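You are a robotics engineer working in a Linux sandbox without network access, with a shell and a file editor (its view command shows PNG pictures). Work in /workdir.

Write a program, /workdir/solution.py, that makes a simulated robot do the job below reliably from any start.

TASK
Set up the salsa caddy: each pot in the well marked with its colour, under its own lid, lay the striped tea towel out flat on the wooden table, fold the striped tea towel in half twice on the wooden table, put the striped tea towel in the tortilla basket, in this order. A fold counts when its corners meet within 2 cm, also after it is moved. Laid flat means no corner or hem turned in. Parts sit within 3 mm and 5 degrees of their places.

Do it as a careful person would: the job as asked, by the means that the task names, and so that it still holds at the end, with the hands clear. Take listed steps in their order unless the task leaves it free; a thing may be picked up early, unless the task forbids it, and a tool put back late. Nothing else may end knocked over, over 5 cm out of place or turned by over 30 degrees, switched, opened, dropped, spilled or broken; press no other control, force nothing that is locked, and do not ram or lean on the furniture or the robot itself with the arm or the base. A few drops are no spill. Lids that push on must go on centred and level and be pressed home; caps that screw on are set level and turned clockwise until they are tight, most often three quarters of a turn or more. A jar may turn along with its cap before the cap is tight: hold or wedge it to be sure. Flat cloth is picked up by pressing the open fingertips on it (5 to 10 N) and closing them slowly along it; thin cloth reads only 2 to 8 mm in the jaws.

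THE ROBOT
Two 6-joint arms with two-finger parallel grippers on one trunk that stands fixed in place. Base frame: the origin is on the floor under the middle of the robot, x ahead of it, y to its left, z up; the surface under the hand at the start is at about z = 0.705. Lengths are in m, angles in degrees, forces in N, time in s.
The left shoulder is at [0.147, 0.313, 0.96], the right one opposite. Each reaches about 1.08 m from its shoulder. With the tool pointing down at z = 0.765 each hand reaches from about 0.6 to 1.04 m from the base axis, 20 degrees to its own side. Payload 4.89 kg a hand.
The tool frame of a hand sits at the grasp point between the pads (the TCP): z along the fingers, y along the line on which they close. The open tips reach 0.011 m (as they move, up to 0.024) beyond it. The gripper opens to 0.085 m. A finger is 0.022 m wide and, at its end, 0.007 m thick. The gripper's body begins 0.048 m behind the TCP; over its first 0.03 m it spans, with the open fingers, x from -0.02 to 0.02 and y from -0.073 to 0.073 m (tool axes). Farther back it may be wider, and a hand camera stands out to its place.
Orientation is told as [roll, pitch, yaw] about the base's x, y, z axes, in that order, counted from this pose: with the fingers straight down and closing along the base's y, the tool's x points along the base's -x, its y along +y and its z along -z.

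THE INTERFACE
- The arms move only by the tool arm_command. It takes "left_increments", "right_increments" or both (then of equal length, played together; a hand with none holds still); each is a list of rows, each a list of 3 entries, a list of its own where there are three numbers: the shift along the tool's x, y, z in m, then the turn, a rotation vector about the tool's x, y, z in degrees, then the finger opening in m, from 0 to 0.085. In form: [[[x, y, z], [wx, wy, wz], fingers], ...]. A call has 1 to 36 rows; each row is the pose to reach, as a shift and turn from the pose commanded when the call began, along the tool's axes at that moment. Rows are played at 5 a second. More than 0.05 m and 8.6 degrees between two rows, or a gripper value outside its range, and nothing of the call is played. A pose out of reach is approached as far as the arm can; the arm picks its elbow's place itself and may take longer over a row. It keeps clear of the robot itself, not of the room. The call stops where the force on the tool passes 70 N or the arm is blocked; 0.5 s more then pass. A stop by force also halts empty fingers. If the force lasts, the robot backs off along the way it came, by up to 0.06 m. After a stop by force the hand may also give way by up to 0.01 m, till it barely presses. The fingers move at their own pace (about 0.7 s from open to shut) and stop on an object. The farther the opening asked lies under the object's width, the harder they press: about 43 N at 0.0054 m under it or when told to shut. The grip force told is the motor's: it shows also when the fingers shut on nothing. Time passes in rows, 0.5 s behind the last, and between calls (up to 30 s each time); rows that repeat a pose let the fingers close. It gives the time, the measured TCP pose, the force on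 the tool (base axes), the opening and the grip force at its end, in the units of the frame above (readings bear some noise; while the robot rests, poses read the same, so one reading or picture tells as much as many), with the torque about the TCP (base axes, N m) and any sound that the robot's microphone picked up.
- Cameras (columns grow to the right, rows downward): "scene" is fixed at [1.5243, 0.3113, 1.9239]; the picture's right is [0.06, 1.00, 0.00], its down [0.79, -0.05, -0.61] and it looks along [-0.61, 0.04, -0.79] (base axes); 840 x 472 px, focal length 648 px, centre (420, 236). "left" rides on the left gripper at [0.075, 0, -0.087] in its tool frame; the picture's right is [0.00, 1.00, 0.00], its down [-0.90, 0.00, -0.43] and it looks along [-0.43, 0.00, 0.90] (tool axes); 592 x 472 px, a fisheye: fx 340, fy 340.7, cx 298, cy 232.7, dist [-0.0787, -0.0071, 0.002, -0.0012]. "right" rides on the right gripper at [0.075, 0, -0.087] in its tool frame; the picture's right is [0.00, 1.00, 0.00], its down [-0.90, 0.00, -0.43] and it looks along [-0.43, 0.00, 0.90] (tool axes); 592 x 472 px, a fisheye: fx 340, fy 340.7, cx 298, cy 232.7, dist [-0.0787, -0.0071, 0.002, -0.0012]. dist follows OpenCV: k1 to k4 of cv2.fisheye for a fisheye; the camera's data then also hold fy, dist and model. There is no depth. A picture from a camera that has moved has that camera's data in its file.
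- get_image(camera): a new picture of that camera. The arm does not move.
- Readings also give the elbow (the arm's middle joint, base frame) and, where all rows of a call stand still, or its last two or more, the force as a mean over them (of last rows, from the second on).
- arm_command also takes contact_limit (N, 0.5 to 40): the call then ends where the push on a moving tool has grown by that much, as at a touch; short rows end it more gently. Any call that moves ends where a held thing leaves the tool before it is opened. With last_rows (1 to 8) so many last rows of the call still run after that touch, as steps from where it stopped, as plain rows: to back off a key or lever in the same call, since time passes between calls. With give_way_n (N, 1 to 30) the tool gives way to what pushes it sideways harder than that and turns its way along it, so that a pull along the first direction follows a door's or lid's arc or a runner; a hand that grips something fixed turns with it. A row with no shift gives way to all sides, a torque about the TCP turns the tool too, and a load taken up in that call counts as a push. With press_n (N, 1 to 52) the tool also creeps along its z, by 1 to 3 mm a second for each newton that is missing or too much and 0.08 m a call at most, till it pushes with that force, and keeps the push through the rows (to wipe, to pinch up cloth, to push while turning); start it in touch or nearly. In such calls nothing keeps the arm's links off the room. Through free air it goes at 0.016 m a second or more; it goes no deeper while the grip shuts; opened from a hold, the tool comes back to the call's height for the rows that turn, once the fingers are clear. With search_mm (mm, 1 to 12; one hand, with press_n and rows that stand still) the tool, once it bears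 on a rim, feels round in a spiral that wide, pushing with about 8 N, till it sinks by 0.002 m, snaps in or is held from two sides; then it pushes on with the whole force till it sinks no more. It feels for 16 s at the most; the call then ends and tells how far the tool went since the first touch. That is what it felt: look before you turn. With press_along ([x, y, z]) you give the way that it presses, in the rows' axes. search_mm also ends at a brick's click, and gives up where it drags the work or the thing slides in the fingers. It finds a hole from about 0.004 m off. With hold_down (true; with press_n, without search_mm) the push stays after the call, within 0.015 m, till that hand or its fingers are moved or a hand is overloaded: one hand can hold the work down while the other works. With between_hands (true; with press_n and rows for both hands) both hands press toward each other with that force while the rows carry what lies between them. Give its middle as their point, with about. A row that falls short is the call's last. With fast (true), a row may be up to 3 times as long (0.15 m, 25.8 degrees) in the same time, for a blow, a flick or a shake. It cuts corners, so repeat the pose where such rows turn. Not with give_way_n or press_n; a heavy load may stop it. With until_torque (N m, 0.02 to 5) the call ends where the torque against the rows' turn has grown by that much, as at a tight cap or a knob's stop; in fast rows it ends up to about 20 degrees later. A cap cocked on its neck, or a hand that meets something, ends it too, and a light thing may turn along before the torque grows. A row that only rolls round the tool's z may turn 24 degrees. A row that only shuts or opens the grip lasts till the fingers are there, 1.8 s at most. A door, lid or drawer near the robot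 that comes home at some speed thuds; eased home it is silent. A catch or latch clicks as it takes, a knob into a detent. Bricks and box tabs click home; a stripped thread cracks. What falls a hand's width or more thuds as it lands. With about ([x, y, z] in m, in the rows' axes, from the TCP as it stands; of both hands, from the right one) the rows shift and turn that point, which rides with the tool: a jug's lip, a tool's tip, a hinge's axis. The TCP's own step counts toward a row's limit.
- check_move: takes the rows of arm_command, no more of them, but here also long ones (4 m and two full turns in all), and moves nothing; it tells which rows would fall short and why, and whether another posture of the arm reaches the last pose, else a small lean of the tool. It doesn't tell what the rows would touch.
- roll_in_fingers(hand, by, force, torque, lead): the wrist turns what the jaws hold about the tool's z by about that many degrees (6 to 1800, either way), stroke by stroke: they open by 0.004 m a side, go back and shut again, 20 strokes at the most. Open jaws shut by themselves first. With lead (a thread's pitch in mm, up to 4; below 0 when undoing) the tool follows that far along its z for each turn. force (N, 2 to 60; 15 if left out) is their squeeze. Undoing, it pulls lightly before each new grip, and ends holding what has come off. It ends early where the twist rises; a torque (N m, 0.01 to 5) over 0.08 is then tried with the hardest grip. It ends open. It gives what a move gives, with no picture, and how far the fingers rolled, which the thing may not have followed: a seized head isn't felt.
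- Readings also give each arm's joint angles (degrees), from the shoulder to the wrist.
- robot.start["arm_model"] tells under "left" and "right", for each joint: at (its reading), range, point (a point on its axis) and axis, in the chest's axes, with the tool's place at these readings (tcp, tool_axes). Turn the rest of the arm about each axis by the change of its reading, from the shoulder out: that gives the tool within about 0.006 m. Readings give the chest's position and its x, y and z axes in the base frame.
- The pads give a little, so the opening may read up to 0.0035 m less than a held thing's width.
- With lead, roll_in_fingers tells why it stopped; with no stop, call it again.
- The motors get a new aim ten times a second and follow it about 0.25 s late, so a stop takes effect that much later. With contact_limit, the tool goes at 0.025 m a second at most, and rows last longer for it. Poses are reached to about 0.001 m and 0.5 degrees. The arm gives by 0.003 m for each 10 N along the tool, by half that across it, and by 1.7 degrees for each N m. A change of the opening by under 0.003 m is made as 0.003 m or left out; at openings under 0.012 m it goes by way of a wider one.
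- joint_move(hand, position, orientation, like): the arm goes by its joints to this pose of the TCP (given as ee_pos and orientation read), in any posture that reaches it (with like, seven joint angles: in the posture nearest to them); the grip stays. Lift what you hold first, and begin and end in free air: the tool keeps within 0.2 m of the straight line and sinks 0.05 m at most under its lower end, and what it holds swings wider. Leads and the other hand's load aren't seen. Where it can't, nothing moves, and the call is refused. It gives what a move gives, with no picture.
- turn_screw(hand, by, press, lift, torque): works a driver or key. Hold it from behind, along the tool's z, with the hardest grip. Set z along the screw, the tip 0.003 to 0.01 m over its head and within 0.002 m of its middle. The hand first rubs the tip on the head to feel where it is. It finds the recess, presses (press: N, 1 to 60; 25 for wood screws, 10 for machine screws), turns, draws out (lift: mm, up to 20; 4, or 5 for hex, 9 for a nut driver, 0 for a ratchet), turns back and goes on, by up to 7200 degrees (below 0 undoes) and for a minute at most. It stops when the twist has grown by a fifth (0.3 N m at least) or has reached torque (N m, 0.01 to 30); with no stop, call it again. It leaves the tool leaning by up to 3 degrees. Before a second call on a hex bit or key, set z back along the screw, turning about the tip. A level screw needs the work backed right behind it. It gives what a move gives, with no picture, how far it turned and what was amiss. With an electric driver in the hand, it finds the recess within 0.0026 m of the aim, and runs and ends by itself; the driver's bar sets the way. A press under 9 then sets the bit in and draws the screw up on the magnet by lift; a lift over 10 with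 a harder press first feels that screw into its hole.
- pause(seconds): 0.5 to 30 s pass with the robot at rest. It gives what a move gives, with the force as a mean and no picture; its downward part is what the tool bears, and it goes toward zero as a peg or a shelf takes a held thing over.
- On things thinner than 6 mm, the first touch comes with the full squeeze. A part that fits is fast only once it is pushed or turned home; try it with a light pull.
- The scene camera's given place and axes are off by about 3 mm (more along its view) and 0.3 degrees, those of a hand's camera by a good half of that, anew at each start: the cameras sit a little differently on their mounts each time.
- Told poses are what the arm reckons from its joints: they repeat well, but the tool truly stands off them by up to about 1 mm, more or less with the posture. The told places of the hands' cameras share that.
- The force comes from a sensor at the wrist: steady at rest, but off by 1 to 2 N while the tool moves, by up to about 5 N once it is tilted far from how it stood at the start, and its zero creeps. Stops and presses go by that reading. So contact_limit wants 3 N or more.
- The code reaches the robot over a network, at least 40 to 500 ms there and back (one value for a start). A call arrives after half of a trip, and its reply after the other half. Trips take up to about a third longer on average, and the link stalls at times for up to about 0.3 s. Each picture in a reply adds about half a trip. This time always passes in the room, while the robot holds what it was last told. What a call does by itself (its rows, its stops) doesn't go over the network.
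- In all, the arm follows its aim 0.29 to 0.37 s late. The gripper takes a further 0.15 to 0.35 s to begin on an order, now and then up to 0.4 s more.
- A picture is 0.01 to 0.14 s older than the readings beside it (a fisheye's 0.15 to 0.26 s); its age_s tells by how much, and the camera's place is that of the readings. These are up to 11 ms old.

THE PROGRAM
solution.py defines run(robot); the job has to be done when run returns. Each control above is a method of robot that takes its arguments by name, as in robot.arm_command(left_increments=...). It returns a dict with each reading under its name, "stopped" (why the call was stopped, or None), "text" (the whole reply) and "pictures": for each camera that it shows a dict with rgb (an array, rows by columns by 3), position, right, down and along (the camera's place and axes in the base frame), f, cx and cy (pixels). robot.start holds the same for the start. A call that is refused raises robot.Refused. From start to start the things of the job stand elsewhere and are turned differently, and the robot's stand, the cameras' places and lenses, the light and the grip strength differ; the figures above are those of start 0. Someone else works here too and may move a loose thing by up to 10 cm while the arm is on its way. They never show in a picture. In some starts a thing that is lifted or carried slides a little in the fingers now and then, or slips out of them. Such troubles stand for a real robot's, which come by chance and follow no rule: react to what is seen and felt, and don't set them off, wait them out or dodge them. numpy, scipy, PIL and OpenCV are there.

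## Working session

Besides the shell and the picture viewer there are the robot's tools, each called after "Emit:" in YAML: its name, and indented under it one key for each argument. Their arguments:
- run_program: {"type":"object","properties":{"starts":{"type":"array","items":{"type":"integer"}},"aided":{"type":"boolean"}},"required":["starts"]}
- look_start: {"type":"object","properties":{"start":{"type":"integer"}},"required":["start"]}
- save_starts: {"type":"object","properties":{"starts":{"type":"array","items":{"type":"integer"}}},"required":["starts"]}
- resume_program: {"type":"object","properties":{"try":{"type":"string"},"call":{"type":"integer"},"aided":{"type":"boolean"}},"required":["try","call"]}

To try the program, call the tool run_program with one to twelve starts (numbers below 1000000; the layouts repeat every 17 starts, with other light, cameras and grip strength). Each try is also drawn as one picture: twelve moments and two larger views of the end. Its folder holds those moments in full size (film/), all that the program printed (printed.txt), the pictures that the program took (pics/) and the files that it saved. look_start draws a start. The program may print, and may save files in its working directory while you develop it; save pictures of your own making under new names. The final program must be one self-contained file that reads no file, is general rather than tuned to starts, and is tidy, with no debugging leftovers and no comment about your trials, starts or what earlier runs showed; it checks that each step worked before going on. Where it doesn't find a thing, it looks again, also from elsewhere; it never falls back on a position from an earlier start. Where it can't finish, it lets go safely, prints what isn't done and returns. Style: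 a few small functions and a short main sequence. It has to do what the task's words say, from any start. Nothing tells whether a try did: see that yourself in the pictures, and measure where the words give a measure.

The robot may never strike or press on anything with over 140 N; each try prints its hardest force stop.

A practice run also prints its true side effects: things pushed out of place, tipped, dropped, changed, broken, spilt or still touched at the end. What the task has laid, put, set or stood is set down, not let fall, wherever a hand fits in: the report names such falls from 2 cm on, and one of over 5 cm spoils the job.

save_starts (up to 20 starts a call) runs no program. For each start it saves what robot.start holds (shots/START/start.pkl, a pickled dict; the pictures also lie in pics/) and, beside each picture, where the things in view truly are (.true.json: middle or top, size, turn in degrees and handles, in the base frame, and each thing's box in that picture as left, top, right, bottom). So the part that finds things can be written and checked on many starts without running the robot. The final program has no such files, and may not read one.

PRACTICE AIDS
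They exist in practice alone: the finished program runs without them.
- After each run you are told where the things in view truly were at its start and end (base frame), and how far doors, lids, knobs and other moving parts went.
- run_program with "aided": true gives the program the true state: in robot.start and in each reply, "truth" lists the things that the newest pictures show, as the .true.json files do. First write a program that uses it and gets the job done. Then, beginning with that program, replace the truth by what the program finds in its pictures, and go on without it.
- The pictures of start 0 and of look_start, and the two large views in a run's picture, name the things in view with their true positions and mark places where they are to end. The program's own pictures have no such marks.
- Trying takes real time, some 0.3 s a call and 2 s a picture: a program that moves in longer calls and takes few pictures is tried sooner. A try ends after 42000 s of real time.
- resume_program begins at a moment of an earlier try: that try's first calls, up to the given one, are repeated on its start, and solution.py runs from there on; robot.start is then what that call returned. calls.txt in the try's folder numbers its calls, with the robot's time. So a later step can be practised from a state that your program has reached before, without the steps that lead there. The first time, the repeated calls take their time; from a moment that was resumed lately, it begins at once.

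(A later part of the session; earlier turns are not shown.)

Emit:
run_program:
  starts: [0,1,5,7,8,11,14,20,21,23,26,29]
  aided: true

```text
start 0: the program ran to its end; ended at 319 s after 129 calls; force stops 1, the hardest at 70 N; side effects: taco towel is still touched; picture: runs/009_start0/film.png
truly, at the start (base frame, m): salsa pot middle [0.709, 0.655, 0.738], turned 2.0 degrees; salsa lid middle [0.626, 0.592, 0.728], turned -94.0 degrees; salsa pot middle [0.727, 0.568, 0.738], turned 96.0 degrees; salsa lid middle [0.638, 0.796, 0.728], turned -56.0 degrees; salsa pot middle [0.729, 0.808, 0.735], turned -21.0 degrees; salsa lid middle [0.632, 0.678, 0.728], turned -94.0 degrees; striped tea towel middle [0.561, 0.314, 0.73], its own corners [[0.536, 0.28, 0.706], [0.52, 0.426, 0.706], [0.589, 0.386, 0.706], [0.626, 0.153, 0.706]], 23% lying open; wooden table top [0.736, 0.014, 0.705], turned 0.0 degrees; tortilla basket top [0.87, 0.339, 0.709], turned -99.0 degrees; teal gym shorts middle [0.52, -0.133, 0.74], its own corners (two of the hem, then the upper outer ends) [[0.569, -0.144, 0.706], [0.564, -0.027, 0.706], [0.453, -0.014, 0.71], [0.43, -0.162, 0.707]], the middle of its top edge [0.499, -0.056, 0.706], 18% lying open; coffee mill crank middle [0.74, -0.187, 0.903], turned to 0.0 degrees (shut 0.0, open 360.0); coffee mill middle [0.74, -0.12, 0.788], turned -90.0 degrees; coffee mill drawer middle [0.718, -0.12, 0.737], slid to 0.0 (shut 0.0, open 0.075); salsa caddy middle [0.517, 0.67, 0.717], turned -90.0 degrees; coffee pad middle [0.85, -0.025, 0.723], turned 0.0 degrees; coffee pad middle [0.85, -0.025, 0.711], turned 0.0 degrees
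truly, at the end (base frame, m): salsa pot middle [0.689, 0.633, 0.738], turned 10.0 degrees; salsa lid middle [0.616, 0.559, 0.728], turned -86.0 degrees; salsa pot middle [0.72, 0.549, 0.738], turned 103.0 degrees; salsa lid middle [0.6, 0.762, 0.728], turned -45.0 degrees; salsa pot middle [0.719, 0.807, 0.733], turned -41.0 degrees; salsa lid middle [0.61, 0.644, 0.728], turned -86.0 degrees; striped tea towel middle [0.527, 0.249, 0.71], its own corners [[0.58, 0.209, 0.706], [0.719, 0.413, 0.706], [0.415, 0.471, 0.706], [0.401, 0.099, 0.718]], 73% lying open; wooden table top [0.736, 0.014, 0.705], turned 0.0 degrees; tortilla basket top [0.876, 0.341, 0.709], turned -90.0 degrees; teal gym shorts middle [0.52, -0.133, 0.74], its own corners (two of the hem, then the upper outer ends) [[0.569, -0.144, 0.706], [0.564, -0.027, 0.706], [0.453, -0.014, 0.71], [0.43, -0.162, 0.707]], the middle of its top edge [0.499, -0.056, 0.706], 18% lying open; salsa caddy middle [0.512, 0.672, 0.717], turned -92.0 degrees; coffee mill drawer middle [0.718, -0.12, 0.737], slid to 0.0 (shut 0.0, open 0.075); coffee mill middle [0.74, -0.12, 0.788], turned -90.0 degrees; salsa pot board middle [0.659, 0.65, 0.709], turned -86.0 degrees
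truly, parts that move: coffee mill crank turns from 0 (shut) to 360 (open) degrees: 0 at the start, 0 to 0 on the way, 0 at the end; coffee mill drawer slides from 0 (shut) to 75 (open) mm: 0 at the start, 0 to 0 on the way, 0 at the end
GIVE UP TimeUp()

start 1: the program ran to its end; ended at 340 s after 146 calls; force stops 0; side effects: none; picture: runs/009_start1/film.png
truly, at the start (base frame, m): salsa pot middle [0.835, 0.53, 0.738], turned -90.0 degrees; salsa lid middle [0.746, 0.4, 0.727], turned 36.0 degrees; salsa pot middle [0.835, 0.444, 0.738], turned -90.0 degrees; salsa lid middle [0.752, 0.609, 0.728], turned -80.0 degrees; salsa pot middle [0.835, 0.616, 0.738], turned -90.0 degrees; salsa lid middle [0.739, 0.53, 0.728], turned -90.0 degrees; striped tea towel middle [0.657, 0.198, 0.732], its own corners [[0.635, 0.168, 0.706], [0.633, 0.309, 0.706], [0.696, 0.272, 0.726], [0.679, 0.057, 0.706]], 18% lying open; wooden table top [0.836, -0.136, 0.705], turned 0.0 degrees; tortilla basket top [0.961, 0.187, 0.709], turned -96.0 degrees; salsa caddy middle [0.617, 0.52, 0.717], turned -90.0 degrees; salsa pot board middle [0.787, 0.53, 0.709], turned -90.0 degrees; teal gym shorts middle [0.62, -0.283, 0.74], its own corners (two of the hem, then the upper outer ends) [[0.669, -0.294, 0.706], [0.664, -0.177, 0.706], [0.553, -0.164, 0.71], [0.53, -0.312, 0.707]], the middle of its top edge [0.599, -0.206, 0.706], 18% lying open; coffee mill crank middle [0.84, -0.337, 0.903], turned to 0.0 degrees (shut 0.0, open 360.0); coffee mill drawer middle [0.818, -0.27, 0.737], slid to 0.0 (shut 0.0, open 0.075); coffee mill middle [0.84, -0.27, 0.788], turned -90.0 degrees
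truly, at the end (base frame, m): salsa pot middle [0.835, 0.53, 0.738], turned -90.0 degrees; salsa lid middle [0.746, 0.4, 0.727], turned 36.0 degrees; salsa pot middle [0.835, 0.444, 0.738], turned -90.0 degrees; salsa lid middle [0.752, 0.609, 0.728], turned -80.0 degrees; salsa pot middle [0.835, 0.616, 0.738], turned -90.0 degrees; salsa lid middle [0.739, 0.53, 0.728], turned -90.0 degrees; striped tea towel middle [0.663, 0.121, 0.707], its own corners [[0.818, 0.338, 0.706], [0.817, -0.093, 0.706], [0.51, -0.085, 0.707], [0.516, 0.33, 0.706]], 98% lying open; wooden table top [0.836, -0.136, 0.705], turned 0.0 degrees; tortilla basket top [0.976, 0.185, 0.709], turned -90.0 degrees; coffee mill crank middle [0.84, -0.337, 0.903], turned to 0.0 degrees (shut 0.0, open 360.0); teal gym shorts middle [0.62, -0.283, 0.74], its own corners (two of the hem, then the upper outer ends) [[0.669, -0.294, 0.706], [0.664, -0.177, 0.706], [0.553, -0.164, 0.71], [0.53, -0.312, 0.707]], the middle of its top edge [0.599, -0.206, 0.706], 18% lying open; coffee mill middle [0.84, -0.27, 0.788], turned -90.0 degrees; coffee mill drawer middle [0.818, -0.27, 0.737], slid to 0.0 (shut 0.0, open 0.075); mug middle [0.794, -0.431, 0.751], turned 150.0 degrees
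truly, parts that move: coffee mill crank turns from 0 (shut) to 360 (open) degrees: 0 at the start, 0 to 0 on the way, 0 at the end; coffee mill drawer slides from 0 (shut) to 75 (open) mm: 0 at the start, 0 to 0 on the way, 0 at the end
flat 143
GIVE UP TimeUp()

start 5: the program ran to its end; ended at 310 s after 136 calls; force stops 0; side effects: taco towel is still touched; picture: runs/009_start5/film.png
truly, at the start (base frame, m): salsa pot middle [0.668, 0.537, 0.738], turned 88.0 degrees; salsa lid middle [0.574, 0.394, 0.726], turned -50.0 degrees; salsa pot middle [0.686, 0.415, 0.738], turned -78.0 degrees; salsa lid middle [0.568, 0.658, 0.726], turned 167.0 degrees; salsa pot middle [0.668, 0.665, 0.736], turned 127.0 degrees; salsa lid middle [0.57, 0.539, 0.728], turned -133.0 degrees; striped tea towel middle [0.519, 0.18, 0.73], its own corners [[0.504, 0.141, 0.706], [0.494, 0.3, 0.706], [0.535, 0.242, 0.706], [0.531, 0.019, 0.706]], 22% lying open; wooden table top [0.686, -0.136, 0.705], turned 0.0 degrees; tortilla basket top [0.79, 0.19, 0.709], turned -87.0 degrees; salsa pot board middle [0.635, 0.531, 0.709], turned -87.0 degrees; salsa caddy middle [0.467, 0.52, 0.717], turned -90.0 degrees; coffee mill crank middle [0.69, -0.337, 0.903], turned to 0.0 degrees (shut 0.0, open 360.0); coffee mill middle [0.69, -0.27, 0.788], turned -90.0 degrees; coffee mill drawer middle [0.668, -0.27, 0.737], slid to 0.0 (shut 0.0, open 0.075); teal gym shorts middle [0.47, -0.283, 0.74], its own corners (two of the hem, then the upper outer ends) [[0.519, -0.294, 0.706], [0.514, -0.177, 0.706], [0.403, -0.164, 0.71], [0.38, -0.312, 0.707]], the middle of its top edge [0.449, -0.206, 0.706], 18% lying open; coffee pad middle [0.8, -0.175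, 0.723], turned 0.0 degrees
truly, at the end (base frame, m): salsa pot middle [0.668, 0.537, 0.738], turned 88.0 degrees; salsa lid middle [0.574, 0.394, 0.726], turned -50.0 degrees; salsa pot middle [0.686, 0.415, 0.738], turned -78.0 degrees; salsa lid middle [0.568, 0.658, 0.726], turned 167.0 degrees; salsa pot middle [0.668, 0.665, 0.736], turned 127.0 degrees; salsa lid middle [0.57, 0.539, 0.728], turned -133.0 degrees; striped tea towel middle [0.803, 0.013, 0.818], its own corners [[0.9, -0.002, 0.794], [0.879, 0.05, 0.741], [0.648, 0.047, 0.706], [0.784, -0.008, 0.706]], 19% lying open; wooden table top [0.686, -0.136, 0.705], turned 0.0 degrees; tortilla basket top [0.823, 0.189, 0.709], turned -90.0 degrees; coffee dripper middle [0.907, -0.228, 0.864], turned 170.0 degrees; coffee mill crank middle [0.69, -0.337, 0.903], turned to 0.0 degrees (shut 0.0, open 360.0); coffee pad middle [0.8, -0.175, 0.723], turned 0.0 degrees; coffee pad middle [0.8, -0.175, 0.711], turned 0.0 degrees; tortilla basket middle [0.823, 0.189, 0.725], turned -90.0 degrees; coffee carafe middle [0.904, -0.227, 0.763], turned 170.0 degrees; teal gym shorts middle [0.47, -0.283, 0.74], its own corners (two of the hem, then the upper outer ends) [[0.519, -0.294, 0.706], [0.514, -0.177, 0.706], [0.403, -0.164, 0.71], [0.38, -0.312, 0.707]], the middle of its top edge [0.449, -0.206, 0.706], 18% lying open
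truly, parts that move: coffee mill crank turns from 0 (shut) to 360 (open) degrees: 0 at the start, 0 to 0 on the way, 0 at the end; coffee mill drawer slides from 0 (shut) to 75 (open) mm: 0 at the start, 0 to 0 on the way, 0 at the end
flat 97
GIVE UP TimeUp()

start 7: the program ran to its end; ended at 335 s after 150 calls; force stops 1, the hardest at 70 N; side effects: taco towel is still touched; gym shorts is still touched; picture: runs/009_start7/film.png
truly, at the start (base frame, m): salsa pot middle [0.735, 0.63, 0.738], turned -90.0 degrees; salsa lid middle [0.677, 0.514, 0.728], turned 101.0 degrees; salsa pot middle [0.757, 0.524, 0.738], turned -99.0 degrees; salsa lid middle [0.65, 0.721, 0.728], turned -100.0 degrees; salsa pot middle [0.734, 0.727, 0.738], turned 57.0 degrees; salsa lid middle [0.619, 0.637, 0.728], turned -12.0 degrees; striped tea towel middle [0.596, 0.256, 0.73], its own corners [[0.599, 0.232, 0.706], [0.556, 0.372, 0.706], [0.637, 0.335, 0.706], [0.606, 0.098, 0.706]], 21% lying open; wooden table top [0.736, -0.036, 0.705], turned 0.0 degrees; tortilla basket top [0.828, 0.291, 0.709], turned -82.0 degrees; salsa caddy middle [0.517, 0.62, 0.717], turned -90.0 degrees; teal gym shorts middle [0.52, -0.183, 0.74], its own corners (two of the hem, then the upper outer ends) [[0.569, -0.194, 0.706], [0.564, -0.077, 0.706], [0.453, -0.064, 0.71], [0.43, -0.212, 0.707]], the middle of its top edge [0.499, -0.106, 0.706], 18% lying open; coffee mill crank middle [0.74, -0.237, 0.903], turned to 0.0 degrees (shut 0.0, open 360.0); coffee mill middle [0.74, -0.17, 0.788], turned -90.0 degrees; coffee mill drawer middle [0.718, -0.17, 0.737], slid to 0.0 (shut 0.0, open 0.075); coffee pad middle [0.85, -0.075, 0.723], turned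 0.0 degrees; coffee pad middle [0.85, -0.075, 0.711], turned 0.0 degrees
truly, at the end (base frame, m): salsa pot middle [0.735, 0.63, 0.738], turned -90.0 degrees; salsa lid middle [0.677, 0.514, 0.728], turned 101.0 degrees; salsa pot middle [0.757, 0.524, 0.738], turned -99.0 degrees; salsa lid middle [0.65, 0.721, 0.728], turned -100.0 degrees; salsa pot middle [0.734, 0.727, 0.738], turned 57.0 degrees; salsa lid middle [0.619, 0.637, 0.728], turned -12.0 degrees; striped tea towel middle [0.49, 0.248, 0.71], its own corners [[0.623, 0.137, 0.706], [0.406, 0.471, 0.717], [0.662, 0.333, 0.706], [0.424, 0.009, 0.706]], 55% lying open; wooden table top [0.736, -0.036, 0.705], turned 0.0 degrees; tortilla basket top [0.857, 0.288, 0.709], turned -90.0 degrees; salsa caddy middle [0.517, 0.62, 0.717], turned -90.0 degrees; teal gym shorts middle [0.52, -0.184, 0.74], its own corners (two of the hem, then the upper outer ends) [[0.569, -0.194, 0.706], [0.563, -0.076, 0.706], [0.453, -0.065, 0.71], [0.43, -0.212, 0.707]], the middle of its top edge [0.499, -0.106, 0.706], 18% lying open; salsa pot board middle [0.687, 0.63, 0.709], turned -90.0 degrees; coffee mill drawer middle [0.718, -0.17, 0.737], slid to 0.0 (shut 0.0, open 0.075); coffee mill middle [0.74, -0.17, 0.788], turned -90.0 degrees; mug middle [0.694, -0.331, 0.751], turned 150.0 degrees; coffee mill crank middle [0.74, -0.237, 0.903], turned to 0.0 degrees (shut 0.0, open 360.0)
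truly, parts that move: coffee mill crank turns from 0 (shut) to 360 (open) degrees: 0 at the start, 0 to 0 on the way, 0 at the end; coffee mill drawer slides from 0 (shut) to 75 (open) mm: 0 at the start, 0 to 0 on the way, 0 at the end
GIVE UP TimeUp()

start 8: the program ran to its end; ended at 259 s after 115 calls; force stops 0; side effects: none; picture: runs/009_start8/film.png
truly, at the start (base frame, m): salsa pot middle [0.685, 0.623, 0.738], turned 18.0 degrees; salsa lid middle [0.602, 0.464, 0.728], turned 112.0 degrees; salsa pot middle [0.713, 0.458, 0.738], turned -118.0 degrees; salsa lid middle [0.589, 0.666, 0.728], turned -90.0 degrees; salsa pot middle [0.696, 0.7, 0.738], turned 4.0 degrees; salsa lid middle [0.589, 0.58, 0.728], turned -90.0 degrees; striped tea towel middle [0.604, 0.187, 0.729], its own corners [[0.586, 0.158, 0.706], [0.581, 0.313, 0.706], [0.641, 0.274, 0.706], [0.611, 0.032, 0.706]], 20% lying open; wooden table top [0.686, -0.087, 0.705], turned 0.0 degrees; tortilla basket top [0.802, 0.242, 0.709], turned -81.0 degrees; salsa caddy middle [0.467, 0.57, 0.717], turned -90.0 degrees; coffee mill crank middle [0.69, -0.287, 0.903], turned to 0.0 degrees (shut 0.0, open 360.0); salsa pot board middle [0.637, 0.58, 0.709], turned -90.0 degrees; coffee mill middle [0.69, -0.22, 0.788], turned -90.0 degrees; teal gym shorts middle [0.47, -0.233, 0.74], its own corners (two of the hem, then the upper outer ends) [[0.519, -0.244, 0.706], [0.514, -0.127, 0.706], [0.403, -0.114, 0.71], [0.38, -0.262, 0.707]], the middle of its top edge [0.449, -0.156, 0.706], 18% lying open; coffee mill drawer middle [0.668, -0.22, 0.737], slid to 0.0 (shut 0.0, open 0.075); coffee pad middle [0.8, -0.125, 0.723], turned 0.0 degrees
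truly, at the end (base frame, m): salsa pot middle [0.685, 0.623, 0.738], turned 18.0 degrees; salsa lid middle [0.602, 0.464, 0.728], turned 112.0 degrees; salsa pot middle [0.713, 0.458, 0.738], turned -118.0 degrees; salsa lid middle [0.589, 0.666, 0.728], turned -90.0 degrees; salsa pot middle [0.696, 0.7, 0.738], turned 4.0 degrees; salsa lid middle [0.589, 0.58, 0.728], turned -90.0 degrees; striped tea towel middle [0.81, 0.184, 0.728], its own corners [[0.845, 0.094, 0.706], [0.678, 0.142, 0.706], [0.893, 0.11, 0.71], [0.877, 0.147, 0.724]], 29% lying open; wooden table top [0.686, -0.087, 0.705], turned 0.0 degrees; tortilla basket top [0.827, 0.24, 0.709], turned -90.0 degrees; coffee mill crank middle [0.69, -0.287, 0.903], turned to 0.0 degrees (shut 0.0, open 360.0); teal gym shorts middle [0.47, -0.233, 0.74], its own corners (two of the hem, then the upper outer ends) [[0.519, -0.244, 0.706], [0.514, -0.127, 0.706], [0.403, -0.114, 0.71], [0.38, -0.262, 0.707]], the middle of its top edge [0.449, -0.156, 0.706], 18% lying open; tortilla basket middle [0.827, 0.24, 0.725], turned -90.0 degrees; coffee mill middle [0.69, -0.22, 0.788], turned -90.0 degrees; coffee mill drawer middle [0.668, -0.22, 0.737], slid to 0.0 (shut 0.0, open 0.075); mug middle [0.644, -0.381, 0.751], turned 150.0 degrees
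truly, parts that move: coffee mill crank turns from 0 (shut) to 360 (open) degrees: 0 at the start, 0 to 0 on the way, 0 at the end; coffee mill drawer slides from 0 (shut) to 75 (open) mm: 0 at the start, 0 to 0 on the way, 0 at the end
flat 70
done 115

start 11: the program ran to its end; ended at 324 s after 145 calls; force stops 0; side effects: none; picture: runs/009_start11/film.png
truly, at the start (base frame, m): salsa pot middle [0.735, 0.58, 0.738], turned -90.0 degrees; salsa lid middle [0.624, 0.459, 0.728], turned -40.0 degrees; salsa pot middle [0.766, 0.445, 0.735], turned 34.0 degrees; salsa lid middle [0.621, 0.712, 0.726], turned -20.0 degrees; salsa pot middle [0.726, 0.699, 0.738], turned -149.0 degrees; salsa lid middle [0.639, 0.58, 0.728], turned -90.0 degrees; striped tea towel middle [0.569, 0.256, 0.729], its own corners [[0.554, 0.218, 0.706], [0.563, 0.37, 0.706], [0.601, 0.304, 0.706], [0.604, 0.1, 0.706]], 22% lying open; wooden table top [0.736, -0.087, 0.705], turned 0.0 degrees; tortilla basket top [0.876, 0.24, 0.709], turned -90.0 degrees; coffee mill crank middle [0.74, -0.287, 0.903], turned to 0.0 degrees (shut 0.0, open 360.0); salsa caddy middle [0.517, 0.57, 0.717], turned -90.0 degrees; teal gym shorts middle [0.52, -0.233, 0.74], its own corners (two of the hem, then the upper outer ends) [[0.569, -0.244, 0.706], [0.564, -0.127, 0.706], [0.453, -0.114, 0.71], [0.43, -0.262, 0.707]], the middle of its top edge [0.499, -0.156, 0.706], 18% lying open; coffee mill middle [0.74, -0.22, 0.788], turned -90.0 degrees; coffee mill drawer middle [0.718, -0.22, 0.737], slid to 0.0 (shut 0.0, open 0.075); coffee pad middle [0.85, -0.125, 0.723], turned 0.0 degrees
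truly, at the end (base frame, m): salsa pot middle [0.735, 0.58, 0.738], turned -90.0 degrees; salsa lid middle [0.624, 0.459, 0.728], turned -40.0 degrees; salsa pot middle [0.766, 0.445, 0.735], turned 34.0 degrees; salsa lid middle [0.621, 0.712, 0.726], turned -20.0 degrees; salsa pot middle [0.726, 0.699, 0.738], turned -149.0 degrees; salsa lid middle [0.639, 0.58, 0.728], turned -90.0 degrees; striped tea towel middle [0.918, 0.538, 0.714], its own corners [[0.976, 0.385, 0.727], [0.946, 0.472, 0.707], [0.984, 0.468, 0.706], [1.018, 0.467, 0.706]], 29% lying open; wooden table top [0.736, -0.087, 0.705], turned 0.0 degrees; tortilla basket top [0.876, 0.24, 0.709], turned -90.0 degrees; coffee mill crank middle [0.74, -0.287, 0.903], turned to 0.0 degrees (shut 0.0, open 360.0); tortilla basket middle [0.876, 0.24, 0.725], turned -90.0 degrees; teal gym shorts middle [0.52, -0.233, 0.74], its own corners (two of the hem, then the upper outer ends) [[0.569, -0.244, 0.706], [0.563, -0.125, 0.706], [0.452, -0.114, 0.71], [0.43, -0.262, 0.707]], the middle of its top edge [0.499, -0.156, 0.706], 18% lying open; coffee mill middle [0.74, -0.22, 0.788], turned -90.0 degrees; coffee mill drawer middle [0.718, -0.22, 0.737], slid to 0.0 (shut 0.0, open 0.075); mug middle [0.694, -0.381, 0.751], turned 150.0 degrees
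truly, parts that move: coffee mill crank turns from 0 (shut) to 360 (open) degrees: 0 at the start, 0 to 0 on the way, 0 at the end; coffee mill drawer slides from 0 (shut) to 75 (open) mm: 0 at the start, 0 to 0 on the way, 0 at the end
flat 100
done 145

start 14: the program ran to its end; ended at 352 s after 159 calls; force stops 0; side effects: taco towel is still touched; picture: runs/009_start14/film.png
truly, at the start (base frame, m): salsa pot middle [0.785, 0.63, 0.738], turned -90.0 degrees; salsa lid middle [0.689, 0.544, 0.728], turned -90.0 degrees; salsa pot middle [0.764, 0.553, 0.738], turned 26.0 degrees; salsa lid middle [0.718, 0.761, 0.726], turned -48.0 degrees; salsa pot middle [0.803, 0.765, 0.735], turned -173.0 degrees; salsa lid middle [0.689, 0.63, 0.728], turned -90.0 degrees; striped tea towel middle [0.624, 0.237, 0.73], its own corners [[0.64, 0.226, 0.706], [0.582, 0.36, 0.706], [0.641, 0.321, 0.706], [0.636, 0.078, 0.706]], 22% lying open; wooden table top [0.786, -0.036, 0.705], turned 0.0 degrees; tortilla basket top [0.924, 0.313, 0.709], turned -102.0 degrees; teal gym shorts middle [0.57, -0.183, 0.74], its own corners (two of the hem, then the upper outer ends) [[0.619, -0.194, 0.706], [0.614, -0.077, 0.706], [0.503, -0.064, 0.71], [0.48, -0.212, 0.707]], the middle of its top edge [0.549, -0.106, 0.706], 18% lying open; coffee mill crank middle [0.79, -0.237, 0.903], turned to 0.0 degrees (shut 0.0, open 360.0); coffee mill drawer middle [0.768, -0.17, 0.737], slid to 0.0 (shut 0.0, open 0.075); coffee mill middle [0.79, -0.17, 0.788], turned -90.0 degrees; salsa caddy middle [0.567, 0.62, 0.717], turned -90.0 degrees; coffee pad middle [0.9, -0.075, 0.723], turned 0.0 degrees
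truly, at the end (base frame, m): salsa pot middle [0.793, 0.636, 0.738], turned -87.0 degrees; salsa lid middle [0.702, 0.545, 0.728], turned -87.0 degrees; salsa pot middle [0.774, 0.563, 0.738], turned 30.0 degrees; salsa lid middle [0.719, 0.763, 0.726], turned -45.0 degrees; salsa pot middle [0.804, 0.771, 0.735], turned -169.0 degrees; salsa lid middle [0.697, 0.631, 0.728], turned -87.0 degrees; striped tea towel middle [0.551, 0.192, 0.71], its own corners [[0.674, 0.057, 0.721], [0.526, 0.447, 0.715], [0.715, 0.309, 0.706], [0.481, -0.018, 0.705]], 55% lying open; wooden table top [0.786, -0.036, 0.705], turned 0.0 degrees; tortilla basket top [0.935, 0.286, 0.709], turned -88.0 degrees; teal gym shorts middle [0.57, -0.183, 0.74], its own corners (two of the hem, then the upper outer ends) [[0.619, -0.194, 0.706], [0.614, -0.076, 0.706], [0.503, -0.064, 0.71], [0.48, -0.212, 0.707]], the middle of its top edge [0.549, -0.106, 0.706], 18% lying open; salsa caddy middle [0.567, 0.62, 0.717], turned -90.0 degrees; salsa pot board middle [0.745, 0.633, 0.709], turned -87.0 degrees; coffee mill drawer middle [0.768, -0.17, 0.737], slid to 0.0 (shut 0.0, open 0.075); coffee mill middle [0.79, -0.17, 0.788], turned -90.0 degrees; coffee pad middle [0.9, -0.075, 0.723], turned 0.0 degrees; coffee pad middle [0.9, -0.075, 0.711], turned 0.0 degrees
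truly, parts that move: coffee mill crank turns from 0 (shut) to 360 (open) degrees: 0 at the start, 0 to 0 on the way, 0 at the end; coffee mill drawer slides from 0 (shut) to 75 (open) mm: 0 at the start, 0 to 0 on the way, 0 at the end
GIVE UP TimeUp()

start 20: the program ran to its end; ended at 192 s after 110 calls; force stops 0; side effects: none; picture: runs/009_start20/film.png
truly, at the start (base frame, m): salsa pot middle [0.844, 0.578, 0.738], turned -93.0 degrees; salsa lid middle [0.744, 0.497, 0.728], turned -93.0 degrees; salsa pot middle [0.824, 0.488, 0.738], turned 5.0 degrees; salsa lid middle [0.769, 0.674, 0.728], turned -80.0 degrees; salsa pot middle [0.849, 0.664, 0.738], turned -93.0 degrees; salsa lid middle [0.729, 0.573, 0.728], turned 91.0 degrees; striped tea towel middle [0.715, 0.18, 0.733], its own corners [[0.696, 0.145, 0.706], [0.665, 0.281, 0.706], [0.729, 0.262, 0.711], [0.722, 0.032, 0.706]], 22% lying open; wooden table top [0.836, -0.087, 0.705], turned 0.0 degrees; tortilla basket top [0.944, 0.252, 0.709], turned -80.0 degrees; teal gym shorts middle [0.62, -0.233, 0.74], its own corners (two of the hem, then the upper outer ends) [[0.669, -0.244, 0.706], [0.664, -0.127, 0.706], [0.553, -0.114, 0.71], [0.53, -0.262, 0.707]], the middle of its top edge [0.599, -0.156, 0.706], 18% lying open; coffee mill crank middle [0.84, -0.287, 0.903], turned to 0.0 degrees (shut 0.0, open 360.0); coffee mill middle [0.84, -0.22, 0.788], turned -90.0 degrees; coffee mill drawer middle [0.818, -0.22, 0.737], slid to 0.0 (shut 0.0, open 0.075); coffee pad middle [0.95, -0.125, 0.723], turned 0.0 degrees; coffee pad middle [0.95, -0.125, 0.711], turned 0.0 degrees; mug middle [0.794, -0.381, 0.751], turned 150.0 degrees
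truly, at the end (base frame, m): salsa pot middle [0.625, 0.64, 0.741], turned -48.0 degrees; salsa lid middle [0.626, 0.64, 0.773], turned -6.0 degrees; salsa pot middle [0.625, 0.571, 0.741], turned 65.0 degrees; salsa lid middle [0.626, 0.571, 0.773], turned 10.0 degrees; salsa pot middle [0.626, 0.501, 0.741], turned -137.0 degrees; salsa lid middle [0.626, 0.502, 0.773], turned 15.0 degrees; striped tea towel middle [0.715, 0.18, 0.733], its own corners [[0.696, 0.145, 0.706], [0.665, 0.281, 0.706], [0.729, 0.262, 0.711], [0.722, 0.032, 0.706]], 22% lying open; wooden table top [0.836, -0.087, 0.705], turned 0.0 degrees; tortilla basket top [0.944, 0.252, 0.709], turned -80.0 degrees; salsa pot board middle [0.797, 0.581, 0.709], turned -93.0 degrees; salsa caddy middle [0.617, 0.57, 0.717], turned -90.0 degrees; teal gym shorts middle [0.62, -0.233, 0.74], its own corners (two of the hem, then the upper outer ends) [[0.669, -0.244, 0.706], [0.664, -0.127, 0.706], [0.553, -0.114, 0.71], [0.53, -0.262, 0.707]], the middle of its top edge [0.599, -0.156, 0.706], 18% lying open; coffee mill crank middle [0.84, -0.287, 0.903], turned to 0.0 degrees (shut 0.0, open 360.0)
truly, parts that move: coffee mill crank turns from 0 (shut) to 360 (open) degrees: 0 at the start, 0 to 0 on the way, 0 at the end; coffee mill drawer slides from 0 (shut) to 75 (open) mm: 0 at the start, 0 to 0 on the way, 0 at the end
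done 110

start 21: the program ran to its end; ended at 209 s after 109 calls; force stops 0; side effects: none; picture: runs/009_start21/film.png
truly, at the start (base frame, m): salsa pot middle [0.785, 0.58, 0.738], turned -90.0 degrees; salsa lid middle [0.689, 0.494, 0.728], turned -90.0 degrees; salsa pot middle [0.785, 0.494, 0.738], turned -90.0 degrees; salsa lid middle [0.661, 0.715, 0.725], turned 174.0 degrees; salsa pot middle [0.788, 0.656, 0.738], turned -117.0 degrees; salsa lid middle [0.689, 0.58, 0.728], turned -90.0 degrees; striped tea towel middle [0.706, 0.189, 0.733], its own corners [[0.687, 0.161, 0.706], [0.684, 0.311, 0.706], [0.757, 0.246, 0.725], [0.712, 0.014, 0.706]], 20% lying open; wooden table top [0.786, -0.087, 0.705], turned 0.0 degrees; tortilla basket top [0.892, 0.253, 0.709], turned -99.0 degrees; salsa caddy middle [0.567, 0.57, 0.717], turned -90.0 degrees; salsa pot board middle [0.737, 0.58, 0.709], turned -90.0 degrees; teal gym shorts middle [0.57, -0.233, 0.74], its own corners (two of the hem, then the upper outer ends) [[0.619, -0.244, 0.706], [0.614, -0.127, 0.706], [0.503, -0.114, 0.71], [0.48, -0.262, 0.707]], the middle of its top edge [0.549, -0.156, 0.706], 18% lying open; coffee mill crank middle [0.79, -0.287, 0.903], turned to 0.0 degrees (shut 0.0, open 360.0); coffee mill middle [0.79, -0.22, 0.788], turned -90.0 degrees; coffee mill drawer middle [0.768, -0.22, 0.737], slid to 0.0 (shut 0.0, open 0.075)
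truly, at the end (base frame, m): salsa pot middle [0.575, 0.641, 0.741], turned 0.0 degrees; salsa lid middle [0.575, 0.64, 0.773], turned 0.0 degrees; salsa pot middle [0.575, 0.57, 0.741], turned -135.0 degrees; salsa lid middle [0.576, 0.571, 0.773], turned -97.0 degrees; salsa pot middle [0.575, 0.5, 0.741], turned -147.0 degrees; salsa lid middle [0.575, 0.501, 0.773], turned 0.0 degrees; striped tea towel middle [0.706, 0.189, 0.733], its own corners [[0.687, 0.161, 0.706], [0.684, 0.311, 0.706], [0.757, 0.246, 0.725], [0.712, 0.014, 0.706]], 20% lying open; wooden table top [0.786, -0.087, 0.705], turned 0.0 degrees; tortilla basket top [0.892, 0.253, 0.709], turned -99.0 degrees; teal gym shorts middle [0.57, -0.233, 0.74], its own corners (two of the hem, then the upper outer ends) [[0.619, -0.244, 0.706], [0.614, -0.127, 0.706], [0.503, -0.114, 0.71], [0.48, -0.262, 0.707]], the middle of its top edge [0.549, -0.156, 0.706], 18% lying open; coffee mill crank middle [0.79, -0.287, 0.903], turned to 0.0 degrees (shut 0.0, open 360.0); salsa pot board middle [0.737, 0.58, 0.709], turned -90.0 degrees
truly, parts that move: coffee mill crank turns from 0 (shut) to 360 (open) degrees: 0 at the start, 0 to 0 on the way, 0 at the end; coffee mill drawer slides from 0 (shut) to 75 (open) mm: 0 at the start, 0 to 0 on the way, 0 at the end
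GIVE UP GiveUp('the red lid is not to be seen')

start 23: the program ran to its end; ended at 581 s after 313 calls; force stops 0; side effects: none; picture: runs/009_start23/film.png
truly, at the start (base frame, m): salsa pot middle [0.737, 0.612, 0.738], turned -93.0 degrees; salsa lid middle [0.643, 0.516, 0.728], turned -67.0 degrees; salsa pot middle [0.748, 0.507, 0.738], turned 168.0 degrees; salsa lid middle [0.652, 0.727, 0.728], turned -26.0 degrees; salsa pot middle [0.752, 0.727, 0.738], turned 32.0 degrees; salsa lid middle [0.658, 0.635, 0.728], turned -1.0 degrees; striped tea towel middle [0.627, 0.284, 0.729], its own corners [[0.61, 0.241, 0.706], [0.643, 0.396, 0.712], [0.658, 0.333, 0.706], [0.609, 0.143, 0.706]], 20% lying open; wooden table top [0.736, -0.036, 0.705], turned 0.0 degrees; tortilla basket top [0.842, 0.288, 0.709], turned -78.0 degrees; salsa caddy middle [0.517, 0.62, 0.717], turned -90.0 degrees; teal gym shorts middle [0.52, -0.183, 0.74], its own corners (two of the hem, then the upper outer ends) [[0.569, -0.194, 0.706], [0.564, -0.077, 0.706], [0.453, -0.064, 0.71], [0.43, -0.212, 0.707]], the middle of its top edge [0.499, -0.106, 0.706], 18% lying open; salsa pot board middle [0.689, 0.615, 0.709], turned -93.0 degrees; coffee mill crank middle [0.74, -0.237, 0.903], turned to 0.0 degrees (shut 0.0, open 360.0); coffee mill middle [0.74, -0.17, 0.788], turned -90.0 degrees; coffee mill drawer middle [0.718, -0.17, 0.737], slid to 0.0 (shut 0.0, open 0.075); coffee pad middle [0.85, -0.075, 0.723], turned 0.0 degrees
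truly, at the end (base frame, m): salsa pot middle [0.524, 0.689, 0.741], turned -4.0 degrees; salsa lid middle [0.643, 0.516, 0.728], turned -67.0 degrees; salsa pot middle [0.523, 0.62, 0.741], turned 93.0 degrees; salsa lid middle [0.652, 0.727, 0.728], turned -26.0 degrees; salsa pot middle [0.522, 0.55, 0.741], turned -11.0 degrees; salsa lid middle [0.658, 0.635, 0.728], turned -1.0 degrees; striped tea towel middle [0.627, 0.284, 0.729], its own corners [[0.61, 0.241, 0.706], [0.643, 0.396, 0.712], [0.658, 0.333, 0.706], [0.609, 0.143, 0.706]], 20% lying open; wooden table top [0.736, -0.036, 0.705], turned 0.0 degrees; tortilla basket top [0.842, 0.288, 0.709], turned -78.0 degrees; salsa caddy middle [0.515, 0.62, 0.717], turned -91.0 degrees; salsa pot board middle [0.689, 0.615, 0.709], turned -93.0 degrees; coffee mill crank middle [0.74, -0.237, 0.903], turned to 0.0 degrees (shut 0.0, open 360.0); teal gym shorts middle [0.52, -0.183, 0.74], its own corners (two of the hem, then the upper outer ends) [[0.569, -0.194, 0.706], [0.564, -0.077, 0.706], [0.453, -0.064, 0.71], [0.43, -0.212, 0.707]], the middle of its top edge [0.499, -0.106, 0.706], 18% lying open; tortilla basket middle [0.842, 0.288, 0.725], turned -78.0 degrees; mug middle [0.694, -0.331, 0.751], turned 150.0 degrees
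truly, parts that move: coffee mill crank turns from 0 (shut) to 360 (open) degrees: 0 at the start, 0 to 0 on the way, 0 at the end; coffee mill drawer slides from 0 (shut) to 75 (open) mm: 0 at the start, 0 to 0 on the way, 0 at the end
GIVE UP GiveUp('the salsa caddy is not set up')

start 26: the program ran to its end; ended at 504 s after 297 calls; force stops 0; side effects: none; picture: runs/009_start26/film.png
truly, at the start (base frame, m): salsa pot middle [0.786, 0.537, 0.738], turned -91.0 degrees; salsa lid middle [0.669, 0.428, 0.728], turned 15.0 degrees; salsa pot middle [0.794, 0.42, 0.738], turned -109.0 degrees; salsa lid middle [0.68, 0.649, 0.728], turned -58.0 degrees; salsa pot middle [0.776, 0.634, 0.738], turned -45.0 degrees; salsa lid middle [0.69, 0.538, 0.728], turned -91.0 degrees; striped tea towel middle [0.68, 0.192, 0.728], its own corners [[0.654, 0.154, 0.706], [0.657, 0.307, 0.706], [0.726, 0.266, 0.706], [0.72, 0.028, 0.706]], 23% lying open; wooden table top [0.786, -0.136, 0.705], turned 0.0 degrees; tortilla basket top [0.886, 0.213, 0.709], turned -87.0 degrees; teal gym shorts middle [0.57, -0.283, 0.74], its own corners (two of the hem, then the upper outer ends) [[0.619, -0.294, 0.706], [0.614, -0.177, 0.706], [0.503, -0.164, 0.71], [0.48, -0.312, 0.707]], the middle of its top edge [0.549, -0.206, 0.706], 18% lying open; coffee mill crank middle [0.79, -0.337, 0.903], turned to 0.0 degrees (shut 0.0, open 360.0); salsa caddy middle [0.567, 0.52, 0.717], turned -90.0 degrees; coffee mill drawer middle [0.768, -0.27, 0.737], slid to 0.0 (shut 0.0, open 0.075); coffee mill middle [0.79, -0.27, 0.788], turned -90.0 degrees
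truly, at the end (base frame, m): salsa pot middle [0.574, 0.588, 0.741], turned -154.0 degrees; salsa lid middle [0.669, 0.428, 0.728], turned 15.0 degrees; salsa pot middle [0.57, 0.518, 0.741], turned -23.0 degrees; salsa lid middle [0.68, 0.648, 0.728], turned -58.0 degrees; salsa pot middle [0.565, 0.448, 0.741], turned 145.0 degrees; salsa lid middle [0.69, 0.538, 0.728], turned -91.0 degrees; striped tea towel middle [0.68, 0.192, 0.728], its own corners [[0.654, 0.154, 0.706], [0.657, 0.307, 0.706], [0.726, 0.266, 0.706], [0.72, 0.028, 0.706]], 23% lying open; wooden table top [0.786, -0.136, 0.705], turned 0.0 degrees; tortilla basket top [0.886, 0.213, 0.709], turned -87.0 degrees; salsa caddy middle [0.561, 0.518, 0.717], turned -93.0 degrees; salsa pot board middle [0.738, 0.537, 0.709], turned -91.0 degrees; teal gym shorts middle [0.57, -0.283, 0.74], its own corners (two of the hem, then the upper outer ends) [[0.619, -0.294, 0.706], [0.614, -0.177, 0.706], [0.503, -0.164, 0.71], [0.48, -0.312, 0.707]], the middle of its top edge [0.549, -0.206, 0.706], 18% lying open; coffee mill crank middle [0.79, -0.337, 0.903], turned to 0.0 degrees (shut 0.0, open 360.0); tortilla basket middle [0.886, 0.213, 0.725], turned -87.0 degrees
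truly, parts that move: coffee mill crank turns from 0 (shut) to 360 (open) degrees: 0 at the start, 0 to 0 on the way, 0 at the end; coffee mill drawer slides from 0 (shut) to 75 (open) mm: 0 at the start, 0 to 0 on the way, 0 at the end
GIVE UP GiveUp('the salsa caddy is not set up')

start 29: the program ran to its end; ended at 169 s after 105 calls; force stops 0; side effects: none; picture: runs/009_start29/film.png
truly, at the start (base frame, m): salsa pot middle [0.785, 0.615, 0.738], turned 134.0 degrees; salsa lid middle [0.668, 0.45, 0.726], turned 179.0 degrees; salsa pot middle [0.78, 0.519, 0.738], turned -5.0 degrees; salsa lid middle [0.689, 0.666, 0.728], turned -90.0 degrees; salsa pot middle [0.793, 0.7, 0.738], turned -11.0 degrees; salsa lid middle [0.689, 0.58, 0.728], turned -90.0 degrees; striped tea towel middle [0.6, 0.228, 0.731], its own corners [[0.593, 0.192, 0.706], [0.56, 0.331, 0.706], [0.618, 0.31, 0.706], [0.618, 0.078, 0.706]], 19% lying open; wooden table top [0.786, -0.087, 0.705], turned 0.0 degrees; tortilla basket top [0.889, 0.25, 0.709], turned -84.0 degrees; salsa caddy middle [0.567, 0.57, 0.717], turned -90.0 degrees; salsa pot board middle [0.737, 0.58, 0.709], turned -90.0 degrees; teal gym shorts middle [0.57, -0.233, 0.74], its own corners (two of the hem, then the upper outer ends) [[0.619, -0.244, 0.706], [0.614, -0.127, 0.706], [0.503, -0.114, 0.71], [0.48, -0.262, 0.707]], the middle of its top edge [0.549, -0.156, 0.706], 18% lying open; coffee mill crank middle [0.79, -0.287, 0.903], turned to 0.0 degrees (shut 0.0, open 360.0)
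truly, at the end (base frame, m): salsa pot middle [0.575, 0.64, 0.741], turned -136.0 degrees; salsa lid middle [0.574, 0.641, 0.773], turned -92.0 degrees; salsa pot middle [0.574, 0.57, 0.741], turned -61.0 degrees; salsa lid middle [0.575, 0.57, 0.773], turned 0.0 degrees; salsa pot middle [0.575, 0.5, 0.741], turned -41.0 degrees; salsa lid middle [0.576, 0.501, 0.773], turned 0.0 degrees; striped tea towel middle [0.6, 0.228, 0.731], its own corners [[0.593, 0.192, 0.706], [0.56, 0.331, 0.706], [0.618, 0.31, 0.706], [0.618, 0.078, 0.706]], 19% lying open; wooden table top [0.786, -0.087, 0.705], turned 0.0 degrees; tortilla basket top [0.889, 0.25, 0.709], turned -84.0 degrees; salsa pot board middle [0.737, 0.58, 0.709], turned -90.0 degrees; salsa caddy middle [0.567, 0.57, 0.717], turned -90.0 degrees; teal gym shorts middle [0.57, -0.233, 0.74], its own corners (two of the hem, then the upper outer ends) [[0.619, -0.244, 0.706], [0.614, -0.127, 0.706], [0.503, -0.114, 0.71], [0.48, -0.262, 0.707]], the middle of its top edge [0.549, -0.156, 0.706], 18% lying open; coffee mill crank middle [0.79, -0.287, 0.903], turned to 0.0 degrees (shut 0.0, open 360.0)
truly, parts that move: coffee mill crank turns from 0 (shut) to 360 (open) degrees: 0 at the start, 0 to 0 on the way, 0 at the end
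done 105
```

```bash
cd /workdir
for s in 8 11; do echo == $s; grep -v '^#' runs/009_start$s/log.txt | grep -v TOWEL | cut -c1-230; done
```

```text
== 8
ROOM [0.333, 0.673, 0.17] [{'name': 'tortilla basket', 'top': [0.827, 0.24, 0.709], 'size': [0.278, 0.214], 'yaw': -90.0}, {'name': 'tortilla basket', 'centre': [0.827, 0.24, 0.725], 'size': [0.29, 0.226, 0.04], 'yaw': -90.0, 'til
   FLAT? [0.61, 0.179] 23.9 [0.156, 0.27] [0.011, -0.0, 0.028, 0.059] 0.593
LOOK 0.189 []
   SPAN 0.354
   SPAN 0.447
   FLAT? [0.46, 0.186] 0.0 [0.254, 0.496] [-0.001, 0.155, 0.131, 0.016] 0.579
LOOK 0.553 [(0.513, [0.333, -0.062], [0.587, 0.264], np.float64(1.0)), (0.495, [0.359, -0.058], [0.587, 0.264], np.float64(1.0))]
   SPAN 0.363 1.0
   FLAT? [0.524, 0.177] 1.5 [0.313, 0.439] [0.004, 0.014, 0.009, 0.007] 0.97
FLAT Box(middle=array([0.52363428, 0.17703714]), angle=1.4840147495269775, size=array([0.31312808, 0.43929297]))
   FLAT? [0.533, 0.176] 0.7 [0.325, 0.441] [0.006, -0.0, 0.018, 0.004] 0.941
   FLAT? [0.513, 0.171] 0.0 [0.168, 0.442] [0.002, 0.03, 0.034, 0.001] 0.814
FOLD1
   FLAT? [0.508, 0.2] 0.9 [0.177, 0.225] [0.002, 0.031, 0.037, 0.005] 0.802
FOLD2
STOWED
== 11
ROOM [0.385, 0.725, 0.172] [{'name': 'tortilla basket', 'top': [0.876, 0.24, 0.709], 'size': [0.278, 0.214], 'yaw': -90.0}, {'name': 'tortilla basket', 'centre': [0.876, 0.24, 0.725], 'size': [0.29, 0.226, 0.04], 'yaw': -90.0, 'ti
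   FLAT? [0.586, 0.241] 26.6 [0.171, 0.254] [0.03, 0.057, 0.041, 0.039] 0.715
LOOK 0.235 []
   SPAN 0.346
   SPAN 0.42
   FLAT? [0.53, 0.2] -1.7 [0.273, 0.515] [0.02, 0.124, 0.179, 0.02] 0.578
LOOK 0.615 [(0.444, [0.407, -0.054], [0.597, 0.28], np.float64(1.0))]
   SPAN 0.335 1.0
   FLAT? [0.585, 0.194] 2.1 [0.305, 0.467] [0.096, -0.0, 0.056, 0.091] 0.715
LOOK 0.772 [(0.513, [0.547, -0.018], [0.585, 0.428], np.float64(-1.0)), (0.468, [0.547, -0.018], [0.427, 0.33], np.float64(-1.0)), (0.479, [0.745, -0.03], [0.721, 0.378], np.float64(1.0)), (0.455, [0.745, -0.03], [0.731, 0.36], np
LOST
   FLAT? [0.601, 0.121] 24.5 [0.307, 0.302] [0.041, -0.0, 0.011, 0.006] 0.742
LOOK 0.522 []
   SPAN 0.479
   FLAT? [0.53, 0.171] 1.7 [0.275, 0.504] [0.019, 0.164, 0.137, -0.0] 0.591
LOOK 0.622 [(0.508, [0.433, -0.084], [0.653, 0.26], np.float64(1.0)), (0.5, [0.399, -0.056], [0.653, 0.26], np.float64(1.0))]
   SPAN 0.345 1.0
   FLAT? [0.587, 0.182] 2.1 [0.309, 0.487] [0.015, -0.0, 0.048, 0.045] 0.871
FLAT Box(middle=array([0.58682123, 0.18229425]), angle=2.075026273727417, size=array([0.30937671, 0.48736139]))
   FLAT? [0.59, 0.165] 1.7 [0.308, 0.437] [0.012, -0.0, 0.007, 0.005] 0.96
   FLAT? [0.553, 0.231] -14.2 [0.258, 0.578] [-0.0, 0.022, -0.0, -0.0] 0.572
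FOLD1
   FLAT? [0.574, 0.207] 2.6 [0.188, 0.262] [0.015, 0.042, 0.044, 0.016] 0.802
FOLD2
STOWED
```

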